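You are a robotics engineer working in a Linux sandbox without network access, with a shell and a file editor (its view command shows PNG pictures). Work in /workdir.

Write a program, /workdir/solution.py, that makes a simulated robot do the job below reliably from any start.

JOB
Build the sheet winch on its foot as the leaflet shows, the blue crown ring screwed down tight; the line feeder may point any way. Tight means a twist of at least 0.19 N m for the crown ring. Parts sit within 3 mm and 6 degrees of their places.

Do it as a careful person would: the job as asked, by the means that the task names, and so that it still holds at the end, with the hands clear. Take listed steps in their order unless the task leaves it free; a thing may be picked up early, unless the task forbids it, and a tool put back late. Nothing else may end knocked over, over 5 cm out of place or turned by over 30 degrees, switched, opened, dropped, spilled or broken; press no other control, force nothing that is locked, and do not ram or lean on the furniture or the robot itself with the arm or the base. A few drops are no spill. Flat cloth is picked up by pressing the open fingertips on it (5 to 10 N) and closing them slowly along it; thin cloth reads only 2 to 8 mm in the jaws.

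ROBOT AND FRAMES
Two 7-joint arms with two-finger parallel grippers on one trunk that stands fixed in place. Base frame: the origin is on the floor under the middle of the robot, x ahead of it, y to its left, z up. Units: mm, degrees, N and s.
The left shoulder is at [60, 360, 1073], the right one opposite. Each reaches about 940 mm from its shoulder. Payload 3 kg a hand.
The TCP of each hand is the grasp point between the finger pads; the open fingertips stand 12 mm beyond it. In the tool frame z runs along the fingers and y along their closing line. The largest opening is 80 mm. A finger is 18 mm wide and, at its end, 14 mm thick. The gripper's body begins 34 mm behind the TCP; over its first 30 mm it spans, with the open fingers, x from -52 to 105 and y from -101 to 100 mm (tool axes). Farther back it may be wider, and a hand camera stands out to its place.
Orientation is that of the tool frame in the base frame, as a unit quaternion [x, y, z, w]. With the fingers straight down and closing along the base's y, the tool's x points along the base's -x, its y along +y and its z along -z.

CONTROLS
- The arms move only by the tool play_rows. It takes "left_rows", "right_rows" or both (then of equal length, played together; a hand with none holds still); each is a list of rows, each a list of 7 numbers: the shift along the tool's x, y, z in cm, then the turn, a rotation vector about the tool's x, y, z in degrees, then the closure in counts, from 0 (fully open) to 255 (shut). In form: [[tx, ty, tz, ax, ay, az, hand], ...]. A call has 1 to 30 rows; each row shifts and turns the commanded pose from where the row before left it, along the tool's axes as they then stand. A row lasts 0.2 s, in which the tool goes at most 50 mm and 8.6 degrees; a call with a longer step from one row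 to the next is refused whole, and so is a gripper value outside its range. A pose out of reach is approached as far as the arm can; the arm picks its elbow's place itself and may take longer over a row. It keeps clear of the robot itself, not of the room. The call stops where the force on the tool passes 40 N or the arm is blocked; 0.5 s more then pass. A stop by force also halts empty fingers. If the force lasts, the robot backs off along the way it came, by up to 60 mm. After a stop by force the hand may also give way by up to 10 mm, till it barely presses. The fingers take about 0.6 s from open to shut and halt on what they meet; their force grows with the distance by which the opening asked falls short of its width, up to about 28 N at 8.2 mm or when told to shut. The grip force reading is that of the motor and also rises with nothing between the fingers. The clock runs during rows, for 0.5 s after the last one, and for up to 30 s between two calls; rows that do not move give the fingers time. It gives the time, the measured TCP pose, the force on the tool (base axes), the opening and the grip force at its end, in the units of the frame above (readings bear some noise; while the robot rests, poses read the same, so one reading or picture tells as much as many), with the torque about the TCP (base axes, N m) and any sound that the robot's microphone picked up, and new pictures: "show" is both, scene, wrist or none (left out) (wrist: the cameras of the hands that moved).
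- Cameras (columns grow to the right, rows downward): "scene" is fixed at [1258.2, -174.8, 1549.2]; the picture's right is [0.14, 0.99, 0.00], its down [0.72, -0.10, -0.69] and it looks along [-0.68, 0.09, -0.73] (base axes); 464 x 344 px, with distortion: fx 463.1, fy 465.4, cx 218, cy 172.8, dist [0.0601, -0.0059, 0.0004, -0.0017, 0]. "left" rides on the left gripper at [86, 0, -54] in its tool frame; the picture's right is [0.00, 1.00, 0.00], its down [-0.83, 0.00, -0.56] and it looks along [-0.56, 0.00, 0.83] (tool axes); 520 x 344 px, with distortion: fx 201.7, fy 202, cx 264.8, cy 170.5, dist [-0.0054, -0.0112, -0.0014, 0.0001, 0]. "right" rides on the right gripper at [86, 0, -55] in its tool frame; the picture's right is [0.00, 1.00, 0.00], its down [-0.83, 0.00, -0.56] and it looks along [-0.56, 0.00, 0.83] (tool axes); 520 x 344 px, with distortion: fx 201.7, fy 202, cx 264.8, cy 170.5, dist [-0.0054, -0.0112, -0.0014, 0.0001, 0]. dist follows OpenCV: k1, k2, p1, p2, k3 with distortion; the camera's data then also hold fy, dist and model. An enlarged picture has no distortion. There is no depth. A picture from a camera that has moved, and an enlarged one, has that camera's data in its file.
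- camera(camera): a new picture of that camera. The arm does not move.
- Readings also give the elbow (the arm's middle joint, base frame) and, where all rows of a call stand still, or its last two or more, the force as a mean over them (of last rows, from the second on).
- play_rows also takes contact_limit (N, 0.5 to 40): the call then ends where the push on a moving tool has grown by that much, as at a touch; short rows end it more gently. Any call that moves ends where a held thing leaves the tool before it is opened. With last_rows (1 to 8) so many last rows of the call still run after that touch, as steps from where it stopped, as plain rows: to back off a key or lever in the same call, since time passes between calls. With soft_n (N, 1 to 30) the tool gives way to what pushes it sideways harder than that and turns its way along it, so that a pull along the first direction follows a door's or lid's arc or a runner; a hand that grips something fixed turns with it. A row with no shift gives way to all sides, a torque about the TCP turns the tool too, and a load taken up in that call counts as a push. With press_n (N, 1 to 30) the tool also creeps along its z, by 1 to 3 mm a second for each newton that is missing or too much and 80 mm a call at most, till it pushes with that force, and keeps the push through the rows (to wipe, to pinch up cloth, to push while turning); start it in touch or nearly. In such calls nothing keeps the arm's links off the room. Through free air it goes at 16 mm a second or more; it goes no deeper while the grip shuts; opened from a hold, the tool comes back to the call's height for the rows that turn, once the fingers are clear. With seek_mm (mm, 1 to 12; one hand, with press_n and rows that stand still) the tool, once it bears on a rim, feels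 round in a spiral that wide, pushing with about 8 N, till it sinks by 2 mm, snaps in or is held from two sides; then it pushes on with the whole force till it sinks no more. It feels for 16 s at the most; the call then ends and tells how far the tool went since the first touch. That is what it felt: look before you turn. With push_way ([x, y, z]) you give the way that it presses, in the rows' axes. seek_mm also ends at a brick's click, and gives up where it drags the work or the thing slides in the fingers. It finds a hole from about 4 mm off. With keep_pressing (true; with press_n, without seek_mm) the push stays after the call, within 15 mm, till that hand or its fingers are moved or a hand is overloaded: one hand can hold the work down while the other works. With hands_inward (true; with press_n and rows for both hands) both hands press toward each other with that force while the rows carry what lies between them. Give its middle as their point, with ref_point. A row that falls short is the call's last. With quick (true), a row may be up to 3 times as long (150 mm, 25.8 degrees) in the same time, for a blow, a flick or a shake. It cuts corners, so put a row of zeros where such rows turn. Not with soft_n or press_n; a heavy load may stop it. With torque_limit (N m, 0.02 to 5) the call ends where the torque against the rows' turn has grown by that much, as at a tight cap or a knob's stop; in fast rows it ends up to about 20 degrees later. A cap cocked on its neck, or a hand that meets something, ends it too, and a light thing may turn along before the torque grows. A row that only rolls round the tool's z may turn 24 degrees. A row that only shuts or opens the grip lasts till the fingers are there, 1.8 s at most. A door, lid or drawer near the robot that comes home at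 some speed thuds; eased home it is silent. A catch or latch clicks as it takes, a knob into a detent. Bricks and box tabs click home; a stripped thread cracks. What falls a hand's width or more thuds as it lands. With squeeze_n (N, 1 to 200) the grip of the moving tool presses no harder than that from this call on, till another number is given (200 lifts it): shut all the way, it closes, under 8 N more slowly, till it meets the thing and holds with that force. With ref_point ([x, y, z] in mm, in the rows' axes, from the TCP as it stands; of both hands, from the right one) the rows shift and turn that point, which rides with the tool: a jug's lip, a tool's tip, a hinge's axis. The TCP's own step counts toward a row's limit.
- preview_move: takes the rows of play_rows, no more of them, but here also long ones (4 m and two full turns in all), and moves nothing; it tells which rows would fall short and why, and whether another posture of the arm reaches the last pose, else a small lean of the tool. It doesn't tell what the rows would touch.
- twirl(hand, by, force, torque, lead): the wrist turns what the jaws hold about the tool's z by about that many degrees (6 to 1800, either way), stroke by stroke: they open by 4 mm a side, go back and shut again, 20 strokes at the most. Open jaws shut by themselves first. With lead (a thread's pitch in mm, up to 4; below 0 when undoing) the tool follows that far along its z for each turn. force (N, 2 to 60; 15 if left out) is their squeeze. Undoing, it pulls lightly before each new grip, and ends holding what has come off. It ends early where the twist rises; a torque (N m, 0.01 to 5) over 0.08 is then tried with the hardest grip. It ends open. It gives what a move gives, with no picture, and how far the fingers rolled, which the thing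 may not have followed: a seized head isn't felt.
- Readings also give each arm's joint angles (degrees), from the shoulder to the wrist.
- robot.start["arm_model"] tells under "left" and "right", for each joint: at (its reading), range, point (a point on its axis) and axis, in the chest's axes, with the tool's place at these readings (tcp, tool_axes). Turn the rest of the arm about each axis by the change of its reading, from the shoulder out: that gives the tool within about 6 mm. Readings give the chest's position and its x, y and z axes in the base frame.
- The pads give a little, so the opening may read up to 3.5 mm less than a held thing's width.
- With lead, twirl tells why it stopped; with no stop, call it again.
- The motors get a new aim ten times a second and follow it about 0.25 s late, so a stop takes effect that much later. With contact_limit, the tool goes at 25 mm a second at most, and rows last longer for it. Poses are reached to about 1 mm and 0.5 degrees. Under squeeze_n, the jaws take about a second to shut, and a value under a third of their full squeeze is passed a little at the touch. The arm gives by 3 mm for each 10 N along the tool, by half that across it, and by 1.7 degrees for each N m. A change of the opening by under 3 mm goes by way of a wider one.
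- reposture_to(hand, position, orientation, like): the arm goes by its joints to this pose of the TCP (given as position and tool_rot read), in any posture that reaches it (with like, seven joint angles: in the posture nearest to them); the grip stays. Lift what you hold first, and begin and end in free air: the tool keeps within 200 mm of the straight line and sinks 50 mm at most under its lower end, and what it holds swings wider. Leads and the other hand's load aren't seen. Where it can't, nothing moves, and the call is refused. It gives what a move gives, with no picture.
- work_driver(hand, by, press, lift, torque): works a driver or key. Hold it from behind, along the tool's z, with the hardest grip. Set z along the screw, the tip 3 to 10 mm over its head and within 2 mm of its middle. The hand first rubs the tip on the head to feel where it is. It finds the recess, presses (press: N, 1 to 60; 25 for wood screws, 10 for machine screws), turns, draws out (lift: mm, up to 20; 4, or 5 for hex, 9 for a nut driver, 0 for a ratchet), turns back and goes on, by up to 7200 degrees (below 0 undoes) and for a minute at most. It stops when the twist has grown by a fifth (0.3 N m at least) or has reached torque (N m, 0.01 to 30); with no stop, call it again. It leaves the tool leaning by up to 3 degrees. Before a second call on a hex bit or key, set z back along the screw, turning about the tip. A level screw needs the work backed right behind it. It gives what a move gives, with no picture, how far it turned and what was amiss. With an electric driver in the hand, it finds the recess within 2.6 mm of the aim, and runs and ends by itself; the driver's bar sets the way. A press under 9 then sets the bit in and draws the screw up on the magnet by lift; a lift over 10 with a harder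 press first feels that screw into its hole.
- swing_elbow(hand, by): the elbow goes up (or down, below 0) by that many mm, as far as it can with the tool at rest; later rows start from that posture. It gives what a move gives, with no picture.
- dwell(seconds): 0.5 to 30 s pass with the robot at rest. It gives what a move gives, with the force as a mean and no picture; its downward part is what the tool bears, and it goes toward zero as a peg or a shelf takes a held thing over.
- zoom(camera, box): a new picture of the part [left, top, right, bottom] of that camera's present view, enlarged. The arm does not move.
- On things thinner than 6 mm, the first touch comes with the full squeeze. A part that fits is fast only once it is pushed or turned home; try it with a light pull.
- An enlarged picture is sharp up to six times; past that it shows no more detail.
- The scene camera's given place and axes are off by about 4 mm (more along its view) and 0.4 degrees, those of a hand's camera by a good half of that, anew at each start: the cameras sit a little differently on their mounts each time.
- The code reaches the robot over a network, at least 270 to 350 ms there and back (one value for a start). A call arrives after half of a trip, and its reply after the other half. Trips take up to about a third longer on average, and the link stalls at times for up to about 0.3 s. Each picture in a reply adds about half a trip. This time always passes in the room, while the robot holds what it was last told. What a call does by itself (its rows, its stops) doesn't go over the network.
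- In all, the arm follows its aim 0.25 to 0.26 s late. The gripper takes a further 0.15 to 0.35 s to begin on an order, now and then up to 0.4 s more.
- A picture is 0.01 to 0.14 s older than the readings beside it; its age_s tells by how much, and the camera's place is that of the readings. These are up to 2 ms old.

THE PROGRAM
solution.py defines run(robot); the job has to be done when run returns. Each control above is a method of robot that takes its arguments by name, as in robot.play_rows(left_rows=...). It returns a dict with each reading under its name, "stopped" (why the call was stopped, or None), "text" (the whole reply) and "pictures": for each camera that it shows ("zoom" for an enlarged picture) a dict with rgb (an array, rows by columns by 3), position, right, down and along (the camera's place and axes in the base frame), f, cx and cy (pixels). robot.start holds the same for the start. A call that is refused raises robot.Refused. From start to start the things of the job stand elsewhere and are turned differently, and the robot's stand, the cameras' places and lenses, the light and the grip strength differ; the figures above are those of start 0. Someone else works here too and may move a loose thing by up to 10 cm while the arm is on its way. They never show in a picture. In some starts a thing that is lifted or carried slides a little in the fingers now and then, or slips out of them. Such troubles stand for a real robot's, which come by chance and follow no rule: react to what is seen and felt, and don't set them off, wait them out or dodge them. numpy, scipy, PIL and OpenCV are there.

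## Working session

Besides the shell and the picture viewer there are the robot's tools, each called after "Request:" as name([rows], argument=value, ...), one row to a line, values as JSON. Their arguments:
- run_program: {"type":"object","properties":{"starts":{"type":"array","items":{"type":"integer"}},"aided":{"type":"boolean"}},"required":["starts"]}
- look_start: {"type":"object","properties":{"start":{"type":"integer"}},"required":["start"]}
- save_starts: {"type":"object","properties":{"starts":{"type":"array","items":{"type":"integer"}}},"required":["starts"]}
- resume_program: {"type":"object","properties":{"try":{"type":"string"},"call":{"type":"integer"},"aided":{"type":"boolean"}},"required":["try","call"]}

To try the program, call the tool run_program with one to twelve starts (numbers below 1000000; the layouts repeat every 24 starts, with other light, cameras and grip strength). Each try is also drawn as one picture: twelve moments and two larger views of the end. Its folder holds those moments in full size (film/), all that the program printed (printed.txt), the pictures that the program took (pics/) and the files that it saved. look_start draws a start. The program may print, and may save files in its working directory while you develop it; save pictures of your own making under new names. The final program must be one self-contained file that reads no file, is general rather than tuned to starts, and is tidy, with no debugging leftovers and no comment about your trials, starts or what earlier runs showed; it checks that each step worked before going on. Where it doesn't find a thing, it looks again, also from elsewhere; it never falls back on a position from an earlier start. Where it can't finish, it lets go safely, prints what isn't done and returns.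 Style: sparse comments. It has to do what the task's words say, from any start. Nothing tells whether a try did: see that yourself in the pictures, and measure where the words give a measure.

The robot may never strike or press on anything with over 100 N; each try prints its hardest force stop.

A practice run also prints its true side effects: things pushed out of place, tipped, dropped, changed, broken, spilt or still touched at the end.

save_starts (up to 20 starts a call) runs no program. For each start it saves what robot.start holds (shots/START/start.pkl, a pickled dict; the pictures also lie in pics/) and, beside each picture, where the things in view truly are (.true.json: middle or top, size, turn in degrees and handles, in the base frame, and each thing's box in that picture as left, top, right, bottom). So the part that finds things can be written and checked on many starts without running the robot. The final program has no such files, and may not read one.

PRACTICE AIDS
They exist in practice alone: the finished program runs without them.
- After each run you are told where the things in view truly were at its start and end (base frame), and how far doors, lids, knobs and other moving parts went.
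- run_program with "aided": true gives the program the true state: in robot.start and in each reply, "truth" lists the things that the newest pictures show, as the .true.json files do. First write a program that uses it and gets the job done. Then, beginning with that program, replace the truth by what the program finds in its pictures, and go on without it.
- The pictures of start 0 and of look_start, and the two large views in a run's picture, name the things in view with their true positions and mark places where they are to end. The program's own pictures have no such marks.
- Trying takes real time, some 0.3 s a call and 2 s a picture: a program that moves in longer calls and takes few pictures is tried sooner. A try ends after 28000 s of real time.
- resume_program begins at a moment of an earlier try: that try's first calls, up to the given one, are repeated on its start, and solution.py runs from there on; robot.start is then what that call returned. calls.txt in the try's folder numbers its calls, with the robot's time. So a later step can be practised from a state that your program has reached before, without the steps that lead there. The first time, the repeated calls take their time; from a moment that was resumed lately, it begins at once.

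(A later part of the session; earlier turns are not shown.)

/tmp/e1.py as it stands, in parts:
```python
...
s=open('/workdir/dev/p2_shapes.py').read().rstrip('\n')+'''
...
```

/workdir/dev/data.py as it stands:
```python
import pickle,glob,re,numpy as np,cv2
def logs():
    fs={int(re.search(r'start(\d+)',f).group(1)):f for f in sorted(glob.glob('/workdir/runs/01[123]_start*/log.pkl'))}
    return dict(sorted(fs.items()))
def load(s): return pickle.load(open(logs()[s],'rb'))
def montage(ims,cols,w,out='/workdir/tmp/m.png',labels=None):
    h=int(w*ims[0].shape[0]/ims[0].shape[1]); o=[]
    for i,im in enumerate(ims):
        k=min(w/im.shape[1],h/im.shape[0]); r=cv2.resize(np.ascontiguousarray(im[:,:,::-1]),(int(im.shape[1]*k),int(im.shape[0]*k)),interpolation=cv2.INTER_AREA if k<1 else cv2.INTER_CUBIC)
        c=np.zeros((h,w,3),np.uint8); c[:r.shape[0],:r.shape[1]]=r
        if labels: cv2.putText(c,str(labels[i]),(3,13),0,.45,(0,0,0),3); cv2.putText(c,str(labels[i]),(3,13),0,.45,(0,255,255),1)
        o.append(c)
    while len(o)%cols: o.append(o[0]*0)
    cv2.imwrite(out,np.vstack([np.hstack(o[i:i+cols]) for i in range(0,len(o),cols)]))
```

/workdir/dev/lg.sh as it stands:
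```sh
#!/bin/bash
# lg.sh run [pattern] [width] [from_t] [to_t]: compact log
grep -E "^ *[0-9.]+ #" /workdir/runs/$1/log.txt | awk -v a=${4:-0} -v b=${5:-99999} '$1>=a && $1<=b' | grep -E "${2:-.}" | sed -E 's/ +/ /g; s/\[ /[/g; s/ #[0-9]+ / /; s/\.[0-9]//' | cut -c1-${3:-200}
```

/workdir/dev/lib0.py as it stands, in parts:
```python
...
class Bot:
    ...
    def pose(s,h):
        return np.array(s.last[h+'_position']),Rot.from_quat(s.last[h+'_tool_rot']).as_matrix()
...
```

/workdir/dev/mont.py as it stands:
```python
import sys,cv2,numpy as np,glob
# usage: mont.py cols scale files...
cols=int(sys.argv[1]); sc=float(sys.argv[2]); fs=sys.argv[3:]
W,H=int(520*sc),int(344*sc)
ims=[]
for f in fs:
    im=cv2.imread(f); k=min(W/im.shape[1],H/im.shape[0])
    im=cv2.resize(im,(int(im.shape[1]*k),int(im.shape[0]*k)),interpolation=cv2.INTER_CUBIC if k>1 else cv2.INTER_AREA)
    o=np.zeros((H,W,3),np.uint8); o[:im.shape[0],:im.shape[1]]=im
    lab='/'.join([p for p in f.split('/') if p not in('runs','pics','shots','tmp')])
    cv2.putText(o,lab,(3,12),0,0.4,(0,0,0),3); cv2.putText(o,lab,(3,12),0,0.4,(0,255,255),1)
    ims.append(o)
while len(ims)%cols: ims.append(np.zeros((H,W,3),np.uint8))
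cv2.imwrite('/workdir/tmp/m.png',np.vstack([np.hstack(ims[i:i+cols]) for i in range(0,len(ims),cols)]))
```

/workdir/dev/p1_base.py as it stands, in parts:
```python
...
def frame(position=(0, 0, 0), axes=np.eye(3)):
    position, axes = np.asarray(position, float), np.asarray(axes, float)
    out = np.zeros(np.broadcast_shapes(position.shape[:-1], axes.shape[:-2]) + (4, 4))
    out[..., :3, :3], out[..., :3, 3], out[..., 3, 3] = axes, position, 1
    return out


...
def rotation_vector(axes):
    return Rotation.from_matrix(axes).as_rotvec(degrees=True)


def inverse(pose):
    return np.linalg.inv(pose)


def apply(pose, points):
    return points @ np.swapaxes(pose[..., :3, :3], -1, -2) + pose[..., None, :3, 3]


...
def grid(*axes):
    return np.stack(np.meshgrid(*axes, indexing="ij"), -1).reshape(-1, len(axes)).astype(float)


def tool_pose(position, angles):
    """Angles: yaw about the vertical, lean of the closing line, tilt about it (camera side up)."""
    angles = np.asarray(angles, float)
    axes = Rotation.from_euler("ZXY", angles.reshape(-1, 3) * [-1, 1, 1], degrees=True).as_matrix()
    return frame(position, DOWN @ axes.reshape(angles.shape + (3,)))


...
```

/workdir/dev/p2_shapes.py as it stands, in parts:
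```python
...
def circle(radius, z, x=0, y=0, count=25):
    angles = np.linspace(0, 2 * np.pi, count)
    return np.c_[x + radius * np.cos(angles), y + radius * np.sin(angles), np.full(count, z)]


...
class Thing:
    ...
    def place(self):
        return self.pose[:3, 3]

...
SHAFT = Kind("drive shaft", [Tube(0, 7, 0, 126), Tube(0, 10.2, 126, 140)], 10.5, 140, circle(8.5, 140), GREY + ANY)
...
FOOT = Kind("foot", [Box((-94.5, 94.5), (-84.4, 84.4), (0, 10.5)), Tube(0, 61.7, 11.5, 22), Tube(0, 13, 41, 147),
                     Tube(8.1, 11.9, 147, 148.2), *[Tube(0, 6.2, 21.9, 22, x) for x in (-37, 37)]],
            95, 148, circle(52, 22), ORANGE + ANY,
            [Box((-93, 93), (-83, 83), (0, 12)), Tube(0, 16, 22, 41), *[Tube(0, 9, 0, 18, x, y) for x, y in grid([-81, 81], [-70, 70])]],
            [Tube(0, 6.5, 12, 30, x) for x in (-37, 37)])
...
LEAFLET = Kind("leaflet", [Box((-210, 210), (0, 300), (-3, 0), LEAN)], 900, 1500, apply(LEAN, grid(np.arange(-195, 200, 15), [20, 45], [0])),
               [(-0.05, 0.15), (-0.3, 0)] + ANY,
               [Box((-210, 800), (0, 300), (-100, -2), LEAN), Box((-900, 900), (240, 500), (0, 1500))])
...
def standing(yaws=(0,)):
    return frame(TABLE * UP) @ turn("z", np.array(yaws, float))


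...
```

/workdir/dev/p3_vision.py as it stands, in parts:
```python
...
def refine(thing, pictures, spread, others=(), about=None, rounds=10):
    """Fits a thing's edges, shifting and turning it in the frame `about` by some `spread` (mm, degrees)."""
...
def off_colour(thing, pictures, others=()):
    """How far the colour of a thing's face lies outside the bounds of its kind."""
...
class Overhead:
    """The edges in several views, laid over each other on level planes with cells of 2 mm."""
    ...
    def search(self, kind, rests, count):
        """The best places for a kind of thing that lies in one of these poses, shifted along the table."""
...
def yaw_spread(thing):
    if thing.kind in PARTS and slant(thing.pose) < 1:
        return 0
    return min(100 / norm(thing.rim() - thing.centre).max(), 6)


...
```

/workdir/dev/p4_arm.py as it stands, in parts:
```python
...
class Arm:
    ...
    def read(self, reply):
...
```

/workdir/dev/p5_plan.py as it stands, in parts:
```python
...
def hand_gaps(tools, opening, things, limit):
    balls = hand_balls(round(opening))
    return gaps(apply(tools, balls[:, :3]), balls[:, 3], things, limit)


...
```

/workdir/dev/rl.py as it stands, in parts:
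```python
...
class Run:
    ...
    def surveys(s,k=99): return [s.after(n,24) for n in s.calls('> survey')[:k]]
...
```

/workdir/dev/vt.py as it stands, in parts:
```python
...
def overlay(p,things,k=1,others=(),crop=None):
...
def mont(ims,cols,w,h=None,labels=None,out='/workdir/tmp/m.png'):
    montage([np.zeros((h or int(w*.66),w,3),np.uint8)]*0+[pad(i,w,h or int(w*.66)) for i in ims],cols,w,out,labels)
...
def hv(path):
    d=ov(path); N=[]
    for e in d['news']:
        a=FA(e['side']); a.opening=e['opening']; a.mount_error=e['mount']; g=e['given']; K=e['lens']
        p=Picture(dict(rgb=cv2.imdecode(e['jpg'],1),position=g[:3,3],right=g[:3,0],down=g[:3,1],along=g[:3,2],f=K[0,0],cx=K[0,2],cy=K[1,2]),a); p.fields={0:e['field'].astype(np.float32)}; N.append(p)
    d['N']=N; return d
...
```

```bash
cd /workdir; cat > tmp/q.py <<'E'
exec(open('/workdir/dev/rl.py').read())
r=Run('024_start29'); P=r.surveys(1)[0]
mont([p.rgb for p in P],6,300)
foot=r.foot; o=Overhead(P,foot.place,540)
yaw=rotation_vector(foot.pose[:3,:3])[2]
def facing(g): return -400<apply(inverse(g.pose),foot.place[None])[0,1]<-100
G=o.search(LEAFLET,standing(yaw+grid([0,180],np.arange(-12,13,1.5)).sum(1)),80)
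for g in G[:40]:
    if facing(g): print(g.place,rotation_vector(g.pose[:3,:3])[2].round(),round(g.match,2),round(off_colour(g,P,[foot]),2), round(refine(g,P,[2,2,0,0,0,yaw_spread(g)],[foot],rounds=6).match,2))
E
python3 tmp/q.py
```

```text
[504.1  72.7 725. ] 90.0 0.34 0.02 0.35
[504.1 108.7 725. ] 90.0 0.32 0.02 0.33
[504.1 126.7 725. ] 90.0 0.32 0.03 0.32
[504.1 -45.3 725. ] 90.0 0.32 0.02 0.34
[504.1  14.7 725. ] 90.0 0.32 0.02 0.34
[504.1 140.7 725. ] 90.0 0.31 0.03 0.32
[504.1 154.7 725. ] 90.0 0.31 0.03 0.32
[ 504.1 -167.3  725. ] 90.0 0.29 0.03 0.32
[966.1  44.7 725. ] -90.0 0.29 0.02 0.75
[ 504.1 -179.3  725. ] 90.0 0.29 0.03 0.31
[ 504.1 -203.3  725. ] 90.0 0.28 0.02 0.33
[504.1 172.7 725. ] 90.0 0.28 0.03 0.31
[ 504.1 -247.3  725. ] 90.0 0.28 0.03 0.31
[504.1 196.7 725. ] 90.0 0.28 0.04 0.29
[ 504.1 -267.3  725. ] 90.0 0.27 0.03 0.32
[ 504.1 -349.3  725. ] 90.0 0.26 0.03 0.35
[ 504.1 -293.3  725. ] 90.0 0.26 0.02 0.33
[504.1 214.7 725. ] 90.0 0.26 0.03 0.31
[ 504.1 -303.3  725. ] 90.0 0.26 0.03 0.32
[ 504.1 -313.3  725. ] 90.0 0.26 0.03 0.32
[ 504.1 -329.3  725. ] 90.0 0.26 0.02 0.33
[504.1 232.7 725. ] 90.0 0.23 0.03 0.27
[504.1 252.7 725. ] 90.0 0.23 0.03 0.3
[970.1  74.7 725. ] -90.0 0.22 0.03 0.52
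[970.1 -43.3 725. ] -90.0 0.21 0.17 0.5
[ 970.1 -123.3  725. ] -90.0 0.2 0.17 0.45
[970.1  10.7 725. ] -90.0 0.19 0.05 0.48
[970.1 -15.3 725. ] -90.0 0.19 0.14 0.46
```

View /workdir/tmp/m.png

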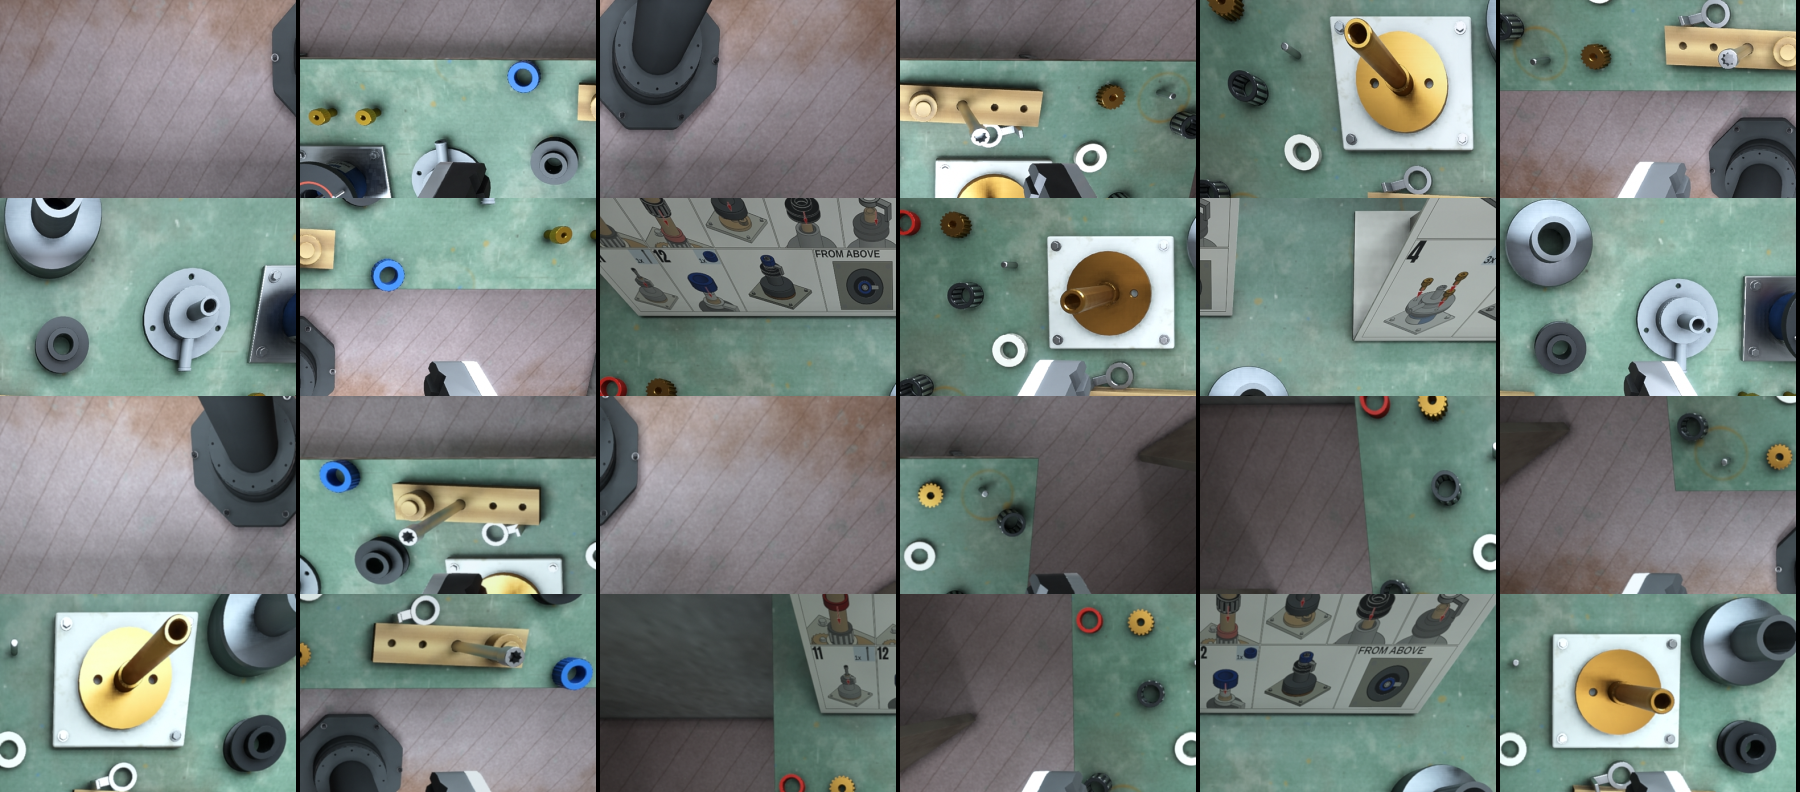

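```bash
cd /workdir; bash dev/lg.sh 024_start26 "> (take|recover|shove|make_way|free_hand)|< (look_in|plan_as|lower|study)|!!|hunt.*-> [a-z]|FAULT|REFUSED|STOP|creep|Error|fingers" 230 130 1500 | head -60; tail -20 runs/024_start26/log.txt | cut -c1-250
```

```text
 130 fingers 0 -> 0.3 [633.6 32.8 907.2][132. -0. 20.] F [0. 0.1 0.2]
 130 !! advance Trouble('injected drop') truth: feed[339, -107, 730] t20
 130 > recover 
 130 > free_hand 
 137 fingers 80 -> 79.4 [618.4 4.4 924.8][135. -0. -12.] F [-0.1 0.1 0.1]
 195 hunt ov008 gear pin [640.1 31.8 737. ] -> gear pin@[638.4 29.8 747. ] tilt0 m1.21 [638.4 29.8 760.7] cpu8 truth: feed[339, -107, 730] t20
 195 > shove gear pin@[638.4 29.8 747. ] tilt0 m1.21 
 210 fingers 0 -> 0.0 [688.1 18.9 925. ][165. 0. 4.] F [0.1 -0.2 0.3]
 216 creep to [644. 57.4 790.1] err [0.4 -1.7 -0.1] [-0.2 0. -0. ] lag [1. -0.7 -0.3] F [-0.6 -0.9 -0.8]
 217 creep to [644. 57.4 786.1] err [-0.4 0.7 -0.1] [-0.3 -0.1 0.1] lag [0.6 0. -0.3] F [-0.2 0.3 0.8]
 223 creep to [643.6 -46.8 786. ] err [-0.8 -1.5 1.4] [-0. 0.1 -0. ] lag [-0.2 -1.5 1.1] F [-0.1 1. 0.2]
 224 > recover 
 224 > free_hand 
 232 fingers 80 -> 79.7 [629. 82.3 924.8][-150. -0. -12.] F [0. -0.1 -0.1]
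 294 hunt ov012 gear pin [628.1 13.8 737. ] -> gear pin@[620.3 4.7 751.9] tilt90 m0.79 [628.2 15.9 752. ] cpu9 truth: pin[628, 17, 752] t90 feed[339, -107, 730] t20
 294 > take gear pin@[620.3 4.7 751.9] tilt90 m0.79, pick(right w10 play10 [622.5 7.8 762.9][55. 0. -27.] c21) 
 306 fingers 20 -> 20.0 [675.1 26.7 925. ][-165. 0. 4.] F [0.1 0.1 0.2]
 313 creep to [623. 8.5 776.9] err [0.9 0.8 1.4] [-0.1 0.1 -0. ] lag [-0.1 0.1 0.4] F [-0.9 -0.5 0.8]
 315 · play_ r {'contact_limit': 6} p [622.6, 9.6, 773.4] F [-0.4, -0.3, 0.2] o 20.0 STOP stopped in row 3 (right hand): the force stopped in row 3 (right hand): the force on the tool changed by as much as was asked; the commanded
 315 creep to [623. 8.5 767.9] err [-0.6 0.4 4.9] [-0.1 0.1 -0. ] lag [0. 0. 0.] F [-0.4 -0.3 0.2]
 315 !! take Trouble('the fingers met something on their way to the gear pin') truth: pin[628, 17, 752] t90 feed[339, -107, 730] t20
 315 > recover 
 315 > free_hand 
 322 fingers 80 -> 79.9 [540.9 -5.3 925.2][60. -0. -12.] F [0.2 0.4 -0. ]
 343 < study (gear pin@[620.3 5. 751.9] tilt90 m0.46) cpu0
 380 > take gear pin@[620.3 5. 751.9] tilt90 m0.46, pick(right w10 play10 [622.6 8.1 762.9][54. 0. -27.] c30) 
 390 fingers 20 -> 20.1 [359.9 -350. 1290.1][0. 0. 0.] F [0.1 0.1 0.1]
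 398 creep to [623.3 8.7 776.9] err [-0.4 0.7 -0.2] [-0. -0.1 -0.2] lag [0.6 0.9 0. ] F [-0.3 0. 0.6]
 399 · play_ r {'contact_limit': 6} p [622.3, 9.0, 772.9] F [-1.3, -1.3, 0.1] o 20.1 STOP stopped in row 2 (right hand): the force stopped in row 2 (right hand): the force on the tool changed by as much as was asked; the commanded
 399 creep to [623.3 8.7 767.9] err [-1.2 -0.6 4.5] [0.2 0.4 -0.2] lag [0. 0. 0.] F [-1.3 -1.3 0.1]
 399 !! take Trouble('the fingers met something on their way to the gear pin') truth: pin[628, 17, 752] t90 feed[339, -107, 730] t20
 399 > recover 
 399 > free_hand 
 406 fingers 80 -> 80.2 [541.4 -5.3 925.2][60. -0. -12.] F [-0.2 -0.2 0.1]
 427 < study (gear pin@[620.4 4.9 751.9] tilt90 m0.46) cpu0
 463 > take gear pin@[620.4 4.9 751.9] tilt90 m0.46, pick(left w10 play10 [621.6 6.6 763. ][-124. -0. 44.] c30) 
 469 fingers 20 -> 20.1 [735.7 140.2 1078.4][-180. -0. 32.] F [0.1 0.2 0.2]
 474 · play_ l {} p [620.8, 7.3, 817.8] F [0.9, 0.3, 1.5] o 20.1 STOP stopped in row 6 (left hand): the force stops so far: 1, the hardest at 40 N | stopped in row 6 (left hand): the force on the tool passed its limit at 40 N (the
 474 !! take Trouble('the left arm stopped: stopped in row 6 (left hand): the force on the tool passed its limit at 40 N (the readings are from after the stop); the commanded pose is now the measured one') truth: pin[628, 17, 752]
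 410.2 #247    ~ ov022 gear pin@[573.8  50.5 735.7] tilt0 m0.18 moved [ 0.7  0.8 -1.3]
 416.8 #249    ~ ov023 gear pin@[573.1  49.8 735.8] tilt0 m0.10 moved [-0.   0.1 -1.2]
 416.8 #249   < seated False cpu0
 416.8 #249   > survey  
 416.8 #249    > study gear pin@[620.3   5.  751.9] tilt90 m0.46, 0.35 
 416.8 #249     > views gear pin@[620.3   5.  751.9] tilt90 m0.46 
 427.3 #255     < views (Picture, Picture, Picture) cpu0
 427.3 #255     ~ ov024 gear pin@[620.4   4.6 752.6] tilt90 m0.50 moved [ 0.  -0.5  0.6]
 427.3 #255     ~ ov025 gear pin@[620.4   4.6 752.6] tilt89 m0.49 moved [0. 0. 0.]
 427.3 #255     ~ ov026 gear pin@[620.4   4.9 751.9] tilt90 m0.46 moved [-0.1  0.1  0. ]
 427.3 #255    < study (gear pin@[620.4   4.9 751.9] tilt90 m0.46) cpu0
 463.1 #286    > find_moved list 
 463.1 #286   seen leaf(657,282 t0 m64) bloc(611,-109 t0 m52) hous(986,11 t0 m48) shaf(620,-110 t0 m53) drum(797,138 t0 m53) jaw(828,-31 t0 m53) ring(847,-132 t0 m73) spac(322,229 t0 m59) ring(488,183 t0 m70) gear(449,64 t0 m59) gear(405,235 t0 m57) 
 463.1 #286  < recover None cpu3
 463.1 #286  > advance  
 463.1 #286   > take gear pin@[620.4   4.9 751.9] tilt90 m0.46, pick(left w10 play10 [621.6   6.6 763. ][-124.   -0.   44.] c30) 
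 469.1 #287    fingers 20 -> 20.1 [ 735.7  140.2 1078.4][-180.   -0.   32.] F [0.1 0.2 0.2]
 474.2 #289    · play_ l {} p [620.8, 7.3, 817.8] F [0.9, 0.3, 1.5] o 20.1 STOP stopped in row 6 (left hand): the force  stops so far: 1, the hardest at 40 N | stopped in row 6 (left hand): the force on the tool passed its limit at 40 N (the readings
 474.2 #289    !! take Trouble('the left arm stopped: stopped in row 6 (left hand): the force on the tool passed its limit at 40 N (the readings are from after the stop); the commanded pose is now the measured one') truth: pin[628, 17, 752] t90 feed[
 474.2 #289  end; real 659 s, cpu 47 s
```

View /workdir/runs/024_start26/film.png

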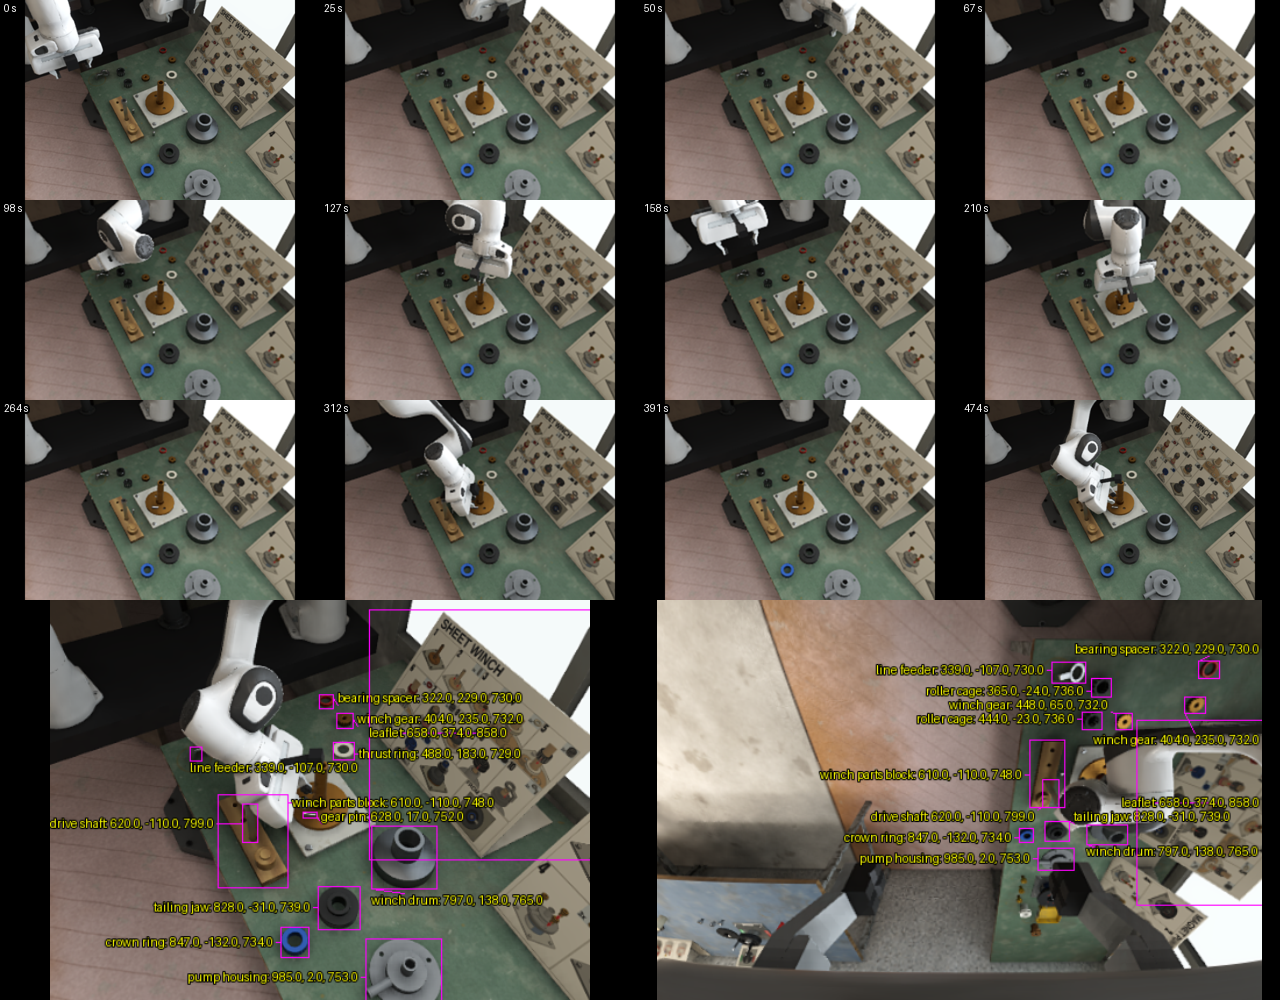

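```bash
cd /workdir; cat > tmp/q.py <<'E'
exec(open('/workdir/dev/vt.py').read())
exec(open('/workdir/dev/p5_plan.py').read())
for p,a in (((622.6,9.6,773.4),(55,0,-27)),((622.3,9,772.9),(54,0,-27)),((620.8,7.3,817.8),(-124,0,44))):
    T=tool_pose(p,a); I=inverse(T)
    for n,c in (('post',circle(13,873,610,50,9)),('shaft',circle(10,869,620,-110,9))):
        q=apply(I,c); print(n,q.mean(0), q.min(0),q.max(0))
    print(hand_gaps(T[None],20,[Thing(FOOT,frame([610,50,725]))],50),hand_gaps(T[None],20,[Thing(SHAFT,frame([620,-110,729]))],50))
E
python3 tmp/q.py; grep -n "474.2" runs/024_start26/log.txt | cut -c1-700 | head -3; tail -3 runs/024_start26/joints.txt; ls runs/024_start26/film
```

```text
137: 474.2 #289    · play_ l {} p [620.8, 7.3, 817.8] F [0.9, 0.3, 1.5] o 20.1 STOP stopped in row 6 (left hand): the force  stops so far: 1, the hardest at 40 N | stopped in row 6 (left hand): the force on the tool passed its limit at 40 N (the readings are from after the stop); the commanded pose is now the measured one
138: 474.2 #289    !! take Trouble('the left arm stopped: stopped in row 6 (left hand): the force on the tool passed its limit at 40 N (the readings are from after the stop); the commanded pose is now the measured one') truth: pin[628, 17, 752] t90 feed[339, -107, 730] t20
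139: 474.2 #289  end; real 659 s, cpu 47 s
 469.1 #287 l p [ 735.5  140.2 1078.3][-180.   -0.   32.] [  20.   16.   -1.  107.  -20.   28. -146.] [ 216.  307. 1355.] off 8
 472.3 #288 l r [621.1   6.8 925. ][-125.   -0.   44.] [ 42.  34.  -0.  95. -48.  67. -56.] [ 241.  198. 1287.] off 16
 474.2 #289 l p [620.8   7.3 817.8][-124.   -0.   44.] [ 42.  45.  -1.  93. -51.  61. -49.] [ 269.  173. 1238.] off 20
00_0s.png
01_25s.png
02_50s.png
03_67s.png
04_98s.png
05_127s.png
06_158s.png
07_210s.png
08_264s.png
09_312s.png
10_391s.png
11_474s.pngTraceback (most recent call last):
  File "/workdir/tmp/q.py", line 2, in <module>
    exec(open('/workdir/dev/p5_plan.py').read())
    ~~~~^^^^^^^^^^^^^^^^^^^^^^^^^^^^^^^^^^^^^^^^
  File "<string>", line 165, in <module>
  File "<string>", line 167, in Pick
NameError: name 'Arm' is not defined
```

```bash
cd /workdir; sed -i "s#^exec(open('/workdir/dev/p5_plan.py').read())#exec(open('/workdir/dev/p4_arm.py').read());exec(open('/workdir/dev/p5_plan.py').read())#" tmp/q.py; python3 tmp/q.py; python3 dev/mont.py 2 1.7 runs/024_start26/film/09_312s.png runs/024_start26/film/11_474s.png
```

```text
post [-69.    32.31 -76.62] [-79.67  20.69 -82.81] [-56.86  46.3  -71.19]
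shaft [  44.65  -67.38 -130.05] [  36.44  -76.32 -134.81] [  53.99  -56.62 -125.86]
[2.1] [17.01]
post [-69.31  32.88 -77.03] [-80.    21.21 -83.24] [-57.12  46.89 -71.58]
shaft [  42.77  -68.98 -129.65] [  34.56  -77.96 -134.43] [  52.16  -58.21 -125.46]
[2.29] [17.51]
post [ 60.05 -31.63 -18.75] [ 50.29 -45.59 -28.18] [ 68.65 -20.07 -10.45]
shaft [ -34.26   65.85 -104.26] [ -41.77   55.11 -111.51] [-27.65  74.75 -97.87]
[6.21] [0.68]
```

View /workdir/tmp/m.png

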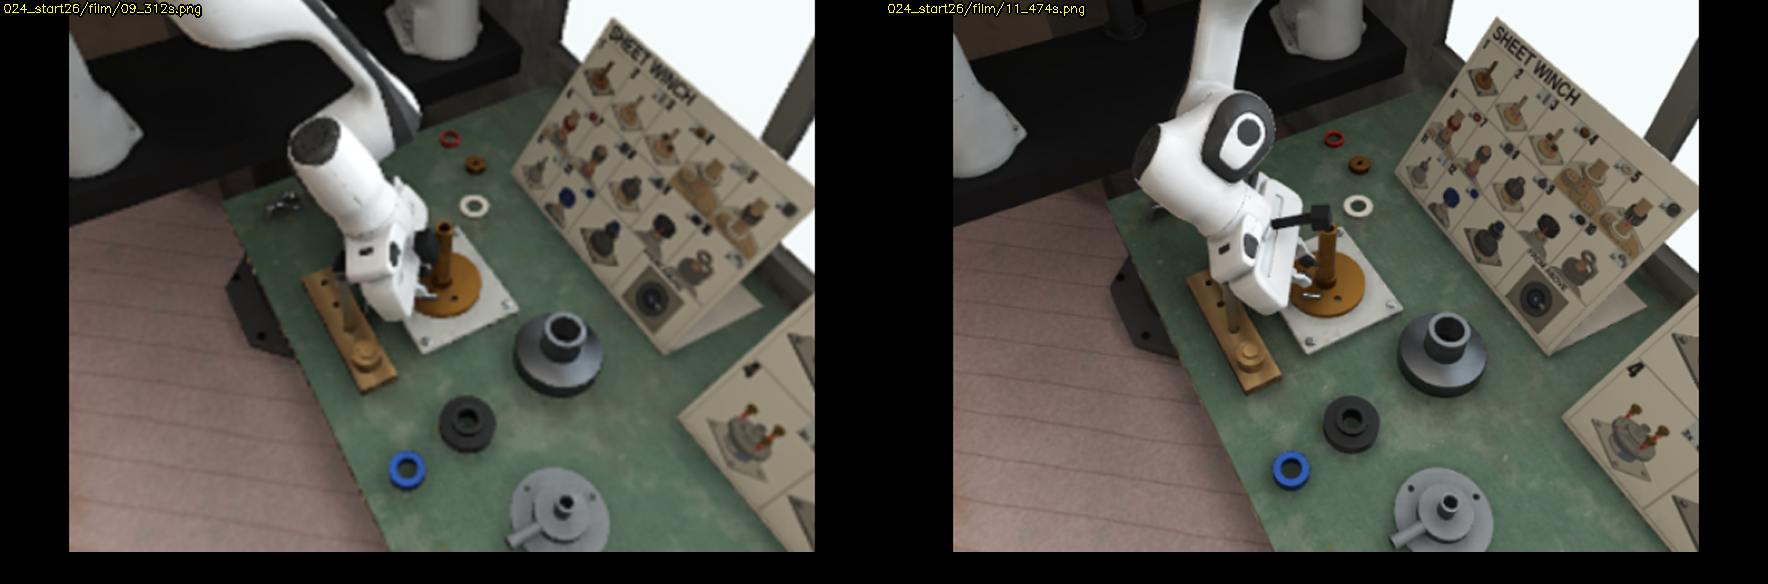

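```bash
cd /workdir; cat > dev/t40.py <<'E'
import re,glob,sys
n=0;takes=0
for f in sorted(glob.glob('/workdir/runs/%s*_start*/log.txt'%(sys.argv[1] if len(sys.argv)>1 else '02'))):
    L=open(f).read().split('\n'); n+=1; kind=None;k=0
    for i,l in enumerate(L):
        m=re.search(r'^ *([\d.]+) .*> take (.*?)@\[(.*?)\].*pick\((.*)\)',l)
        if m: kind=m.group(2); at=m.group(3); pk=m.group(4); takes+=1;k+=1
        m=re.search(r'^ *([\d.]+) .*fingers 0 -> ([\d.]+)',l)
        if m: t0=float(m.group(1))
        m=re.search(r'^ *([\d.]+) .*· (\w+) .*? p \[(.*?)\].*STOP.*held thing left',l)
        if m:
            nxt=[x for x in L[i:] if re.search(r'hunt ov.*%s.*-> [a-z]'%kind,x)][:1]
            print(f.split('/')[3],'take',k,kind,'from',at,re.findall(r'\[.*?\]',pk)[1],'dt %.0f'%(float(m.group(1))-t0),m.group(2),m.group(3),'=>',re.search(r'-> (.*?) m',nxt[0]).group(1)[-40:] if nxt else None)
print(n,'runs',takes,'takes')
E
python3 dev/t40.py 0 | sed -E 's/ +/ /g'
```

```text
Traceback (most recent call last):
  File "/workdir/dev/t40.py", line 13, in <module>
    print(f.split('/')[3],'take',k,kind,'from',at,re.findall(r'\[.*?\]',pk)[1],'dt %.0f'%(float(m.group(1))-t0),m.group(2),m.group(3),'=>',re.search(r'-> (.*?) m',nxt[0]).group(1)[-40:] if nxt else None)
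                                               ^^
NameError: name 'at' is not defined
```

```bash
cd /workdir; python3 dev/t40.py 02 | sed -E 's/ +/ /g'; grep -l "held thing left" runs/*/log.txt; grep -h "slipped\|not as it was" runs/02*/log.txt | cut -c1-150
```

```text
021_start3 take 6 roller cage from 397.9 -72.2 725. [ 0. 0. 10.] dt 5 play_ 399.6, -73.0, 924.8 => None
021_start5 take 5 gear pin from 581.8 -211.6 724.7 [40. 0. 10.] dt 29 play_ 753.4, -50.2, 921.2 => None
021_start6 take 3 gear pin from 339.5 38.4 725. [-138. 0. 20.] dt 7 repos 650.3, 145.7, 924.8 => None
022_start3 take 1 gear pin from 780.5 -130.4 725. [-66. 0. 20.] dt 9 repos 569.5, 54.6, 950.2 => gear pin@[571.7 36.5 751.9] tilt90
022_start5 take 1 gear pin from 554.6 243.2 725. [-168. 0. 10.] dt 5 repos 547.5, 242.1, 924.2 => gear pin@[579.3 272.3 729.9] tilt90
023_start13 take 3 gear pin from 500.8 26.4 729.9 [ 8. 0. -0.] dt 16 play_ 394.1, -59.7, 893.5 => gear pin@[385. -45.5 729.9] tilt90
023_start7 take 6 gear from 481.4 93.1 725. [-12. 0. 20.] dt 2 play_ 489.8, 93.0, 771.5 => gear@[482.8 97. 725. ] tilt0
024_start29 take 7 gear from 670.9 239.2 725. [-3. 0. 20.] dt 4 play_ 676.7, 240.1, 924.9 => gear@[678.4 257.8 725. ] tilt0
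024_start29 take 8 gear from 852.5 221.5 725. [168. 0. 20.] dt 6 repos 805.5, 58.2, 918.1 => gear@[848.6 193.5 725. ] tilt0
024_start29 take 14 roller cage from 604.9 289.8 725. [36. 0. 50.] dt 3 play_ 608.1, 293.5, 777.2 => roller cage@[608.9 280. 725. ] tilt0
024_start35 take 1 gear pin from 444.7 -140.9 725. [162. -0. 20.] dt 7 play_ 569.0, 45.3, 923.9 => gear pin@[579.5 59.5 747. ] tilt0
024_start35 take 4 gear from 366.1 -104.5 725. [-46. 0. 20.] dt 2 play_ 369.8, -109.2, 771.8 => None
024_start35 take 13 line feeder from 464.5 152.4 733.2 [-52. 1. -9.] dt 5 play_ 460.9, 156.4, 948.5 => line feeder@[439.1 229.5 733.7] tilt179
36 runs 360 takes
runs/019_start3/log.txt
runs/021_start3/log.txt
runs/021_start5/log.txt
runs/021_start6/log.txt
runs/022_start3/log.txt
runs/022_start5/log.txt
runs/023_start13/log.txt
runs/023_start7/log.txt
runs/024_start29/log.txt
runs/024_start35/log.txt
 303.9 #146     !! hover Trouble('the gear pin is not as it was between the fingers') truth: pin[573, 50, 795] t13 feed[614, -164, 730] t20
```

```bash
cd /workdir; bash dev/lg.sh 024_start24 "hunt|newness|FAULT|!!" 200 650 1200 | head -16; bash dev/lg.sh 024_start32 "hunt|FAULT|!!|> (make_way|shove|take)|< (plan|study|shove)" 200 800 1100 | head -20;  bash dev/lg.sh 024_start28 "hunt|FAULT|!!|> (make_way|shove|take)|< (plan|study|shove)|fingers 0" 200 480 700 | head; bash dev/lg.sh 024_start35 "hunt.*-> [a-z]|FAULT|!!|> (make_way|shove|take)|< (plan|study|shove|look_in)|fingers 0" 200 750 1400 | head -40
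```

```text
 663 hunt ov063 drive shaft [622.7 -104.7 737. ] -> None None cpu61 truth: 
 663 newness [616.7 -26.7 767. ] 0.96
 706 hunt ov064 drive shaft [610.7 -56.7 737. ] -> None None cpu56 truth: 
 706 newness [616.7 -26.7 767. ] 0.96
 752 hunt ov065 drive shaft [790.7 177.3 737. ] -> None None cpu52 truth: 
 752 newness [616.7 -26.7 767. ] 0.96
 796 hunt ov066 drive shaft [616.7 -26.7 767. ] -> None None cpu57 truth: 
 796 newness [610.7 -2.7 851. ] 0.69
 839 hunt ov067 drive shaft [610.7 -2.7 851. ] -> None None cpu50 truth: 
 839 newness [808.7 -62.7 737. ] 0.43
 881 hunt ov068 drive shaft [808.7 -62.7 737. ] -> None None cpu46 truth: 
1015 !! advance Trouble('the drive shaft is not in sight') truth: 
1082 newness [616.7 -26.7 767. ] 0.97
1096 hunt ov075 drive shaft [622.7 -104.7 737. ] -> None None cpu65 truth: 
1096 newness [616.7 -26.7 767. ] 0.97
1140 hunt ov076 drive shaft [610.7 -56.7 737. ] -> None None cpu58 truth: 
 837 hunt ov081 drive shaft [723.4 -27.8 737. ] -> drive shaft@[655.6 -101.9 731.9] tilt88 m0.64 [703.1 -48.4 735.3] cpu58 truth: shaf[701, -48, 743] t97
 837 > make_way drive shaft@[655.6 -101.9 731.9] tilt88 m0.64 {'wanted': True}
 837 > shove drive shaft@[655.6 -101.9 731.9] tilt88 m0.64 
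 837 !! make_way Trouble('no grip suits the drive shaft') truth: shaf[701, -48, 743] t97
 952 hunt ov086 drive shaft [723.4 -27.8 737. ] -> drive shaft@[656.2 -101.5 731.9] tilt88 m0.64 [703.7 -48. 735.3] cpu57 truth: shaf[701, -48, 743] t97
 952 > make_way drive shaft@[656.2 -101.5 731.9] tilt88 m0.64 {'wanted': True}
 952 > shove drive shaft@[656.2 -101.5 731.9] tilt88 m0.64 
 952 !! make_way Trouble('no grip suits the drive shaft') truth: shaf[701, -48, 743] t97
1066 hunt ov091 drive shaft [723.4 -27.8 737. ] -> drive shaft@[656.1 -101.8 731.9] tilt88 m0.64 [703.5 -48.2 735.3] cpu59 truth: shaf[701, -48, 743] t97
1066 > make_way drive shaft@[656.1 -101.8 731.9] tilt88 m0.64 {'wanted': True}
1066 > shove drive shaft@[656.1 -101.8 731.9] tilt88 m0.64 
1066 !! make_way Trouble('no grip suits the drive shaft') truth: shaf[701, -48, 743] t97
 481 FAULT tailing jaw 0.5 [701.4 -35.8 907. ]
 488 fingers 0 -> 0.0 [701.1 -35.5 907.1][0. 0. 0.] F [0. -0.1 -0. ]
 488 !! advance Trouble('injected drop') truth: jaw[863, -150, 738] t180 feed[643, 215, 730] t20
 559 hunt ov052 tailing jaw [826.9 -165.3 737. ] -> tailing jaw@[864. -149.6 733.9] tilt1 m0.69 [864. -149.7 747.1] cpu21 truth: jaw[863, -150, 738] t180 feed[643, 215, 730] t20
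 559 > take tailing jaw@[864. -149.6 733.9] tilt1 m0.69, pick(right w44 play10 [861.7 -150.6 767.7][-164. 1. 20.] c2) 
 592 fingers 0 -> 0.0 [859.9 -150. 766.8][-164. 1. 20.] F [-0.1 0. 0. ]
 594 !! take Trouble('the fingers missed the tailing jaw') truth: jaw[863, -150, 738] t180 feed[643, 215, 730] t20
 612 < study (tailing jaw@[863.9 -149.6 733.4] tilt2 m0.37) cpu0
 650 > take tailing jaw@[863.9 -149.6 733.4] tilt2 m0.37, pick(right w44 play10 [861.4 -150.5 766.7][24. 0. -16.] c3) 
 672 fingers 0 -> 0.1 [861.5 -150.9 766.5][24. -0. -16.] F [0. 0. -0.1]
 759 > take roller cage@[428.7 283.7 725. ] tilt0 m0.49, pick(right w40 play10 [423.8 285.8 745.6][156. 0. 50.] c10) 
 776 fingers 0 -> 38.1 [424.3 284.2 746. ][156. -0. 50.] F [0. -0.1 0.1]
 785 < look_in_hand 6.55 cpu0
 785 < look_in_hand 0.22 cpu0
 804 > take drum@[835.6 73. 725. ] tilt0 m0.50, pick(left w56 play10 [830.2 73.5 795.6][174. 0. 50.] c11) 
 826 fingers 0 -> 56.4 [829.9 73.7 795.5][174. 0. 50.] F [0.1 -0.1 -0.2]
 834 < look_in_hand 0.31 cpu0
 854 > take tailing jaw@[435.4 12.3 725. ] tilt0 m0.49, pick(right w44 play10 [435.4 12.3 756.5][0. 0. 0.] c1) 
 873 fingers 0 -> 42.9 [435. 12. 756.1][-0. 0. -0.] F [0.2 0. -0.1]
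 881 < look_in_hand 0.71 cpu0
 895 > take line feeder@[464.5 152.4 733.2] tilt19 m0.54, pick(left w42 play10 [462.3 155.6 748.2][-52. 1. -9.] c3) 
 915 fingers 0 -> 41.2 [462.1 155.7 747.5][-53. 0. -11.] F [0.1 -0. 0. ]
 919 !! hover Trouble('the left arm stopped: stopped in row 7 (left hand): the held thing left the tool; the commanded pose is now the measured one') truth: pin[573, 51, 751] t3 pin[648, 50, 751] t3 f
 981 hunt ov081 line feeder [447.9 235.1 737. ] -> line feeder@[439.1 229.5 733.7] tilt179 m1.12 [445.1 219.3 740.8] cpu12 truth: pin[573, 51, 751] t3 pin[648, 50, 751] t3 feed[446, 219, 740] t180
 981 > make_way line feeder@[439.1 229.5 733.7] tilt179 m1.12 {'wanted': True}
 981 < plan_aside (pick(right w42 play10 [434. 231.2 742.3][163. -1. 50.] c9), [456.9 68.8 771.8][0. 0. -90.]) cpu1
 981 > take line feeder@[439.1 229.5 733.7] tilt179 m1.12, pick(right w42 play10 [434. 231.2 742.3][163. -1. 50.] c9) 
1017 fingers 0 -> 40.6 [433. 230.5 740.3][163. -1. 53.] F [0.2 -0.2 0. ]
1028 < look_in_hand 2.86 cpu0
1048 < study () cpu0
1048 !! set_aside Trouble('the line feeder is not where it was set down') truth: pin[573, 51, 751] t3 pin[648, 50, 751] t3 feed[485, 71, 746] t168
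1130 hunt ov089 line feeder [489.9 49.1 737. ] -> line feeder@[499.6 70.9 742.7] tilt168 m0.89 [485.5 70.9 740.3] cpu13 truth: pin[573, 51, 751] t3 pin[648, 50, 751] t3 feed[485, 71, 746] t168
1130 > make_way line feeder@[499.6 70.9 742.7] tilt168 m0.89 {'wanted': True}
1130 < plan_aside (pick(left w42 play10 [495.5 71. 750.4][180. -0. 32.] c4), [452.2 -5.6 733. ][-20. 0. -0.]) cpu4
1130 > take line feeder@[499.6 70.9 742.7] tilt168 m0.89, pick(left w42 play10 [495.5 71. 750.4][180. -0. 32.] c4) 
1163 fingers 0 -> 40.9 [495.1 70.7 749.8][179. 1. 31.] F [0.3 -0. 0.1]
1171 < look_in_hand 0.75 cpu0
1193 < study (line feeder@[453.2 -1.4 734.2] tilt179 m0.60) cpu1
1193 > make_way line feeder@[453.2 -1.4 734.2] tilt179 m0.60 {'wanted': True}
1193 < plan_aside (pick(left w42 play10 [456.5 -3. 743. ][152. -0. -31.] c9), [456.6 -3.6 771.8][-20. 0. -90.]) cpu1
1193 > take line feeder@[453.2 -1.4 734.2] tilt179 m0.60, pick(left w42 play10 [456.5 -3. 743. ][152. -0. -31.] c9) 
1210 fingers 0 -> 39.8 [456.8 -2.1 743.1][153. 0. -30.] F [-0.1 -0.1 -0.1]
1220 < look_in_hand 1.77 cpu0
1242 < study (line feeder@[458.8 -2.2 772.8] tilt90 m0.44) cpu1
1242 > take line feeder@[458.8 -2.2 772.8] tilt90 m0.44, pick(right w42 play10 [473.1 -9.1 778.5][-20. -17. 30.] c8) 
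1262 fingers 0 -> 40.0 [473.5 -11.1 777.7][-20. -19. 31.] F [-0.1 0. 0.2]
1272 < look_in_hand 1.14 cpu0
1286 > take drive shaft@[625.4 -137.8 729. ] tilt0 m0.56, pick(right w21 play10 [625.7 -136.6 870.4][74. 0. 10.] c1) 
1300 fingers 0 -> 20.4 [624.9 -135.7 870.7][75. 0. 10.] F [0.2 0. 0. ]
1308 < look_in_hand 1.54 cpu0
```

```bash
cd /workdir; cat > tmp/q.py <<'E'
exec(open('/workdir/dev/vt.py').read())
ims=[]
for r,n in (('024_start24',66),('024_start32',81),('024_start28',52)):
    d=hv('/workdir/runs/%s/ov%03d.pkl'%(r,n))
    ims+=[overlay(p,[d['thing']] if n!=66 else []) for p in d['P']]
    print([t for t in d['truth'] if t['name'] in('drive shaft','tailing jaw')])
mont(ims,3,560)
E
python3 tmp/q.py
```

```text
[{'name': 'tailing jaw', 'centre': [610.0, 50.0, 842.0], 'size': [76.0, 76.0, 27.0], 'yaw': 164.0, 'tilt': 0, 'foot_top_z': [829.0, 856.0]}, {'name': 'drive shaft', 'centre': [613.0, -30.0, 807.0], 'size': [21.0, 21.0, 140.0], 'yaw': 0.0, 'tilt': 0, 'foot_top_z': [737.0, 877.0]}]
[{'name': 'tailing jaw', 'centre': [610.0, 51.0, 842.0], 'size': [76.0, 76.0, 27.0], 'yaw': 62.0, 'tilt': 0, 'foot_top_z': [829.0, 856.0]}, {'name': 'drive shaft', 'centre': [701.0, -48.0, 743.0], 'size': [21.0, 21.0, 140.0], 'yaw': -13.0, 'tilt': 97, 'foot_top_z': [723.0, 764.0]}]
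[{'name': 'tailing jaw', 'centre': [863.0, -150.0, 738.0], 'size': [76.0, 76.0, 27.0], 'yaw': 84.0, 'tilt': 180, 'foot_top_z': [725.0, 752.0]}, {'name': 'drive shaft', 'centre': [614.0, -109.0, 799.0], 'size': [21.0, 21.0, 140.0], 'yaw': 0.0, 'tilt': 0, 'foot_top_z': [729.0, 869.0]}]
```

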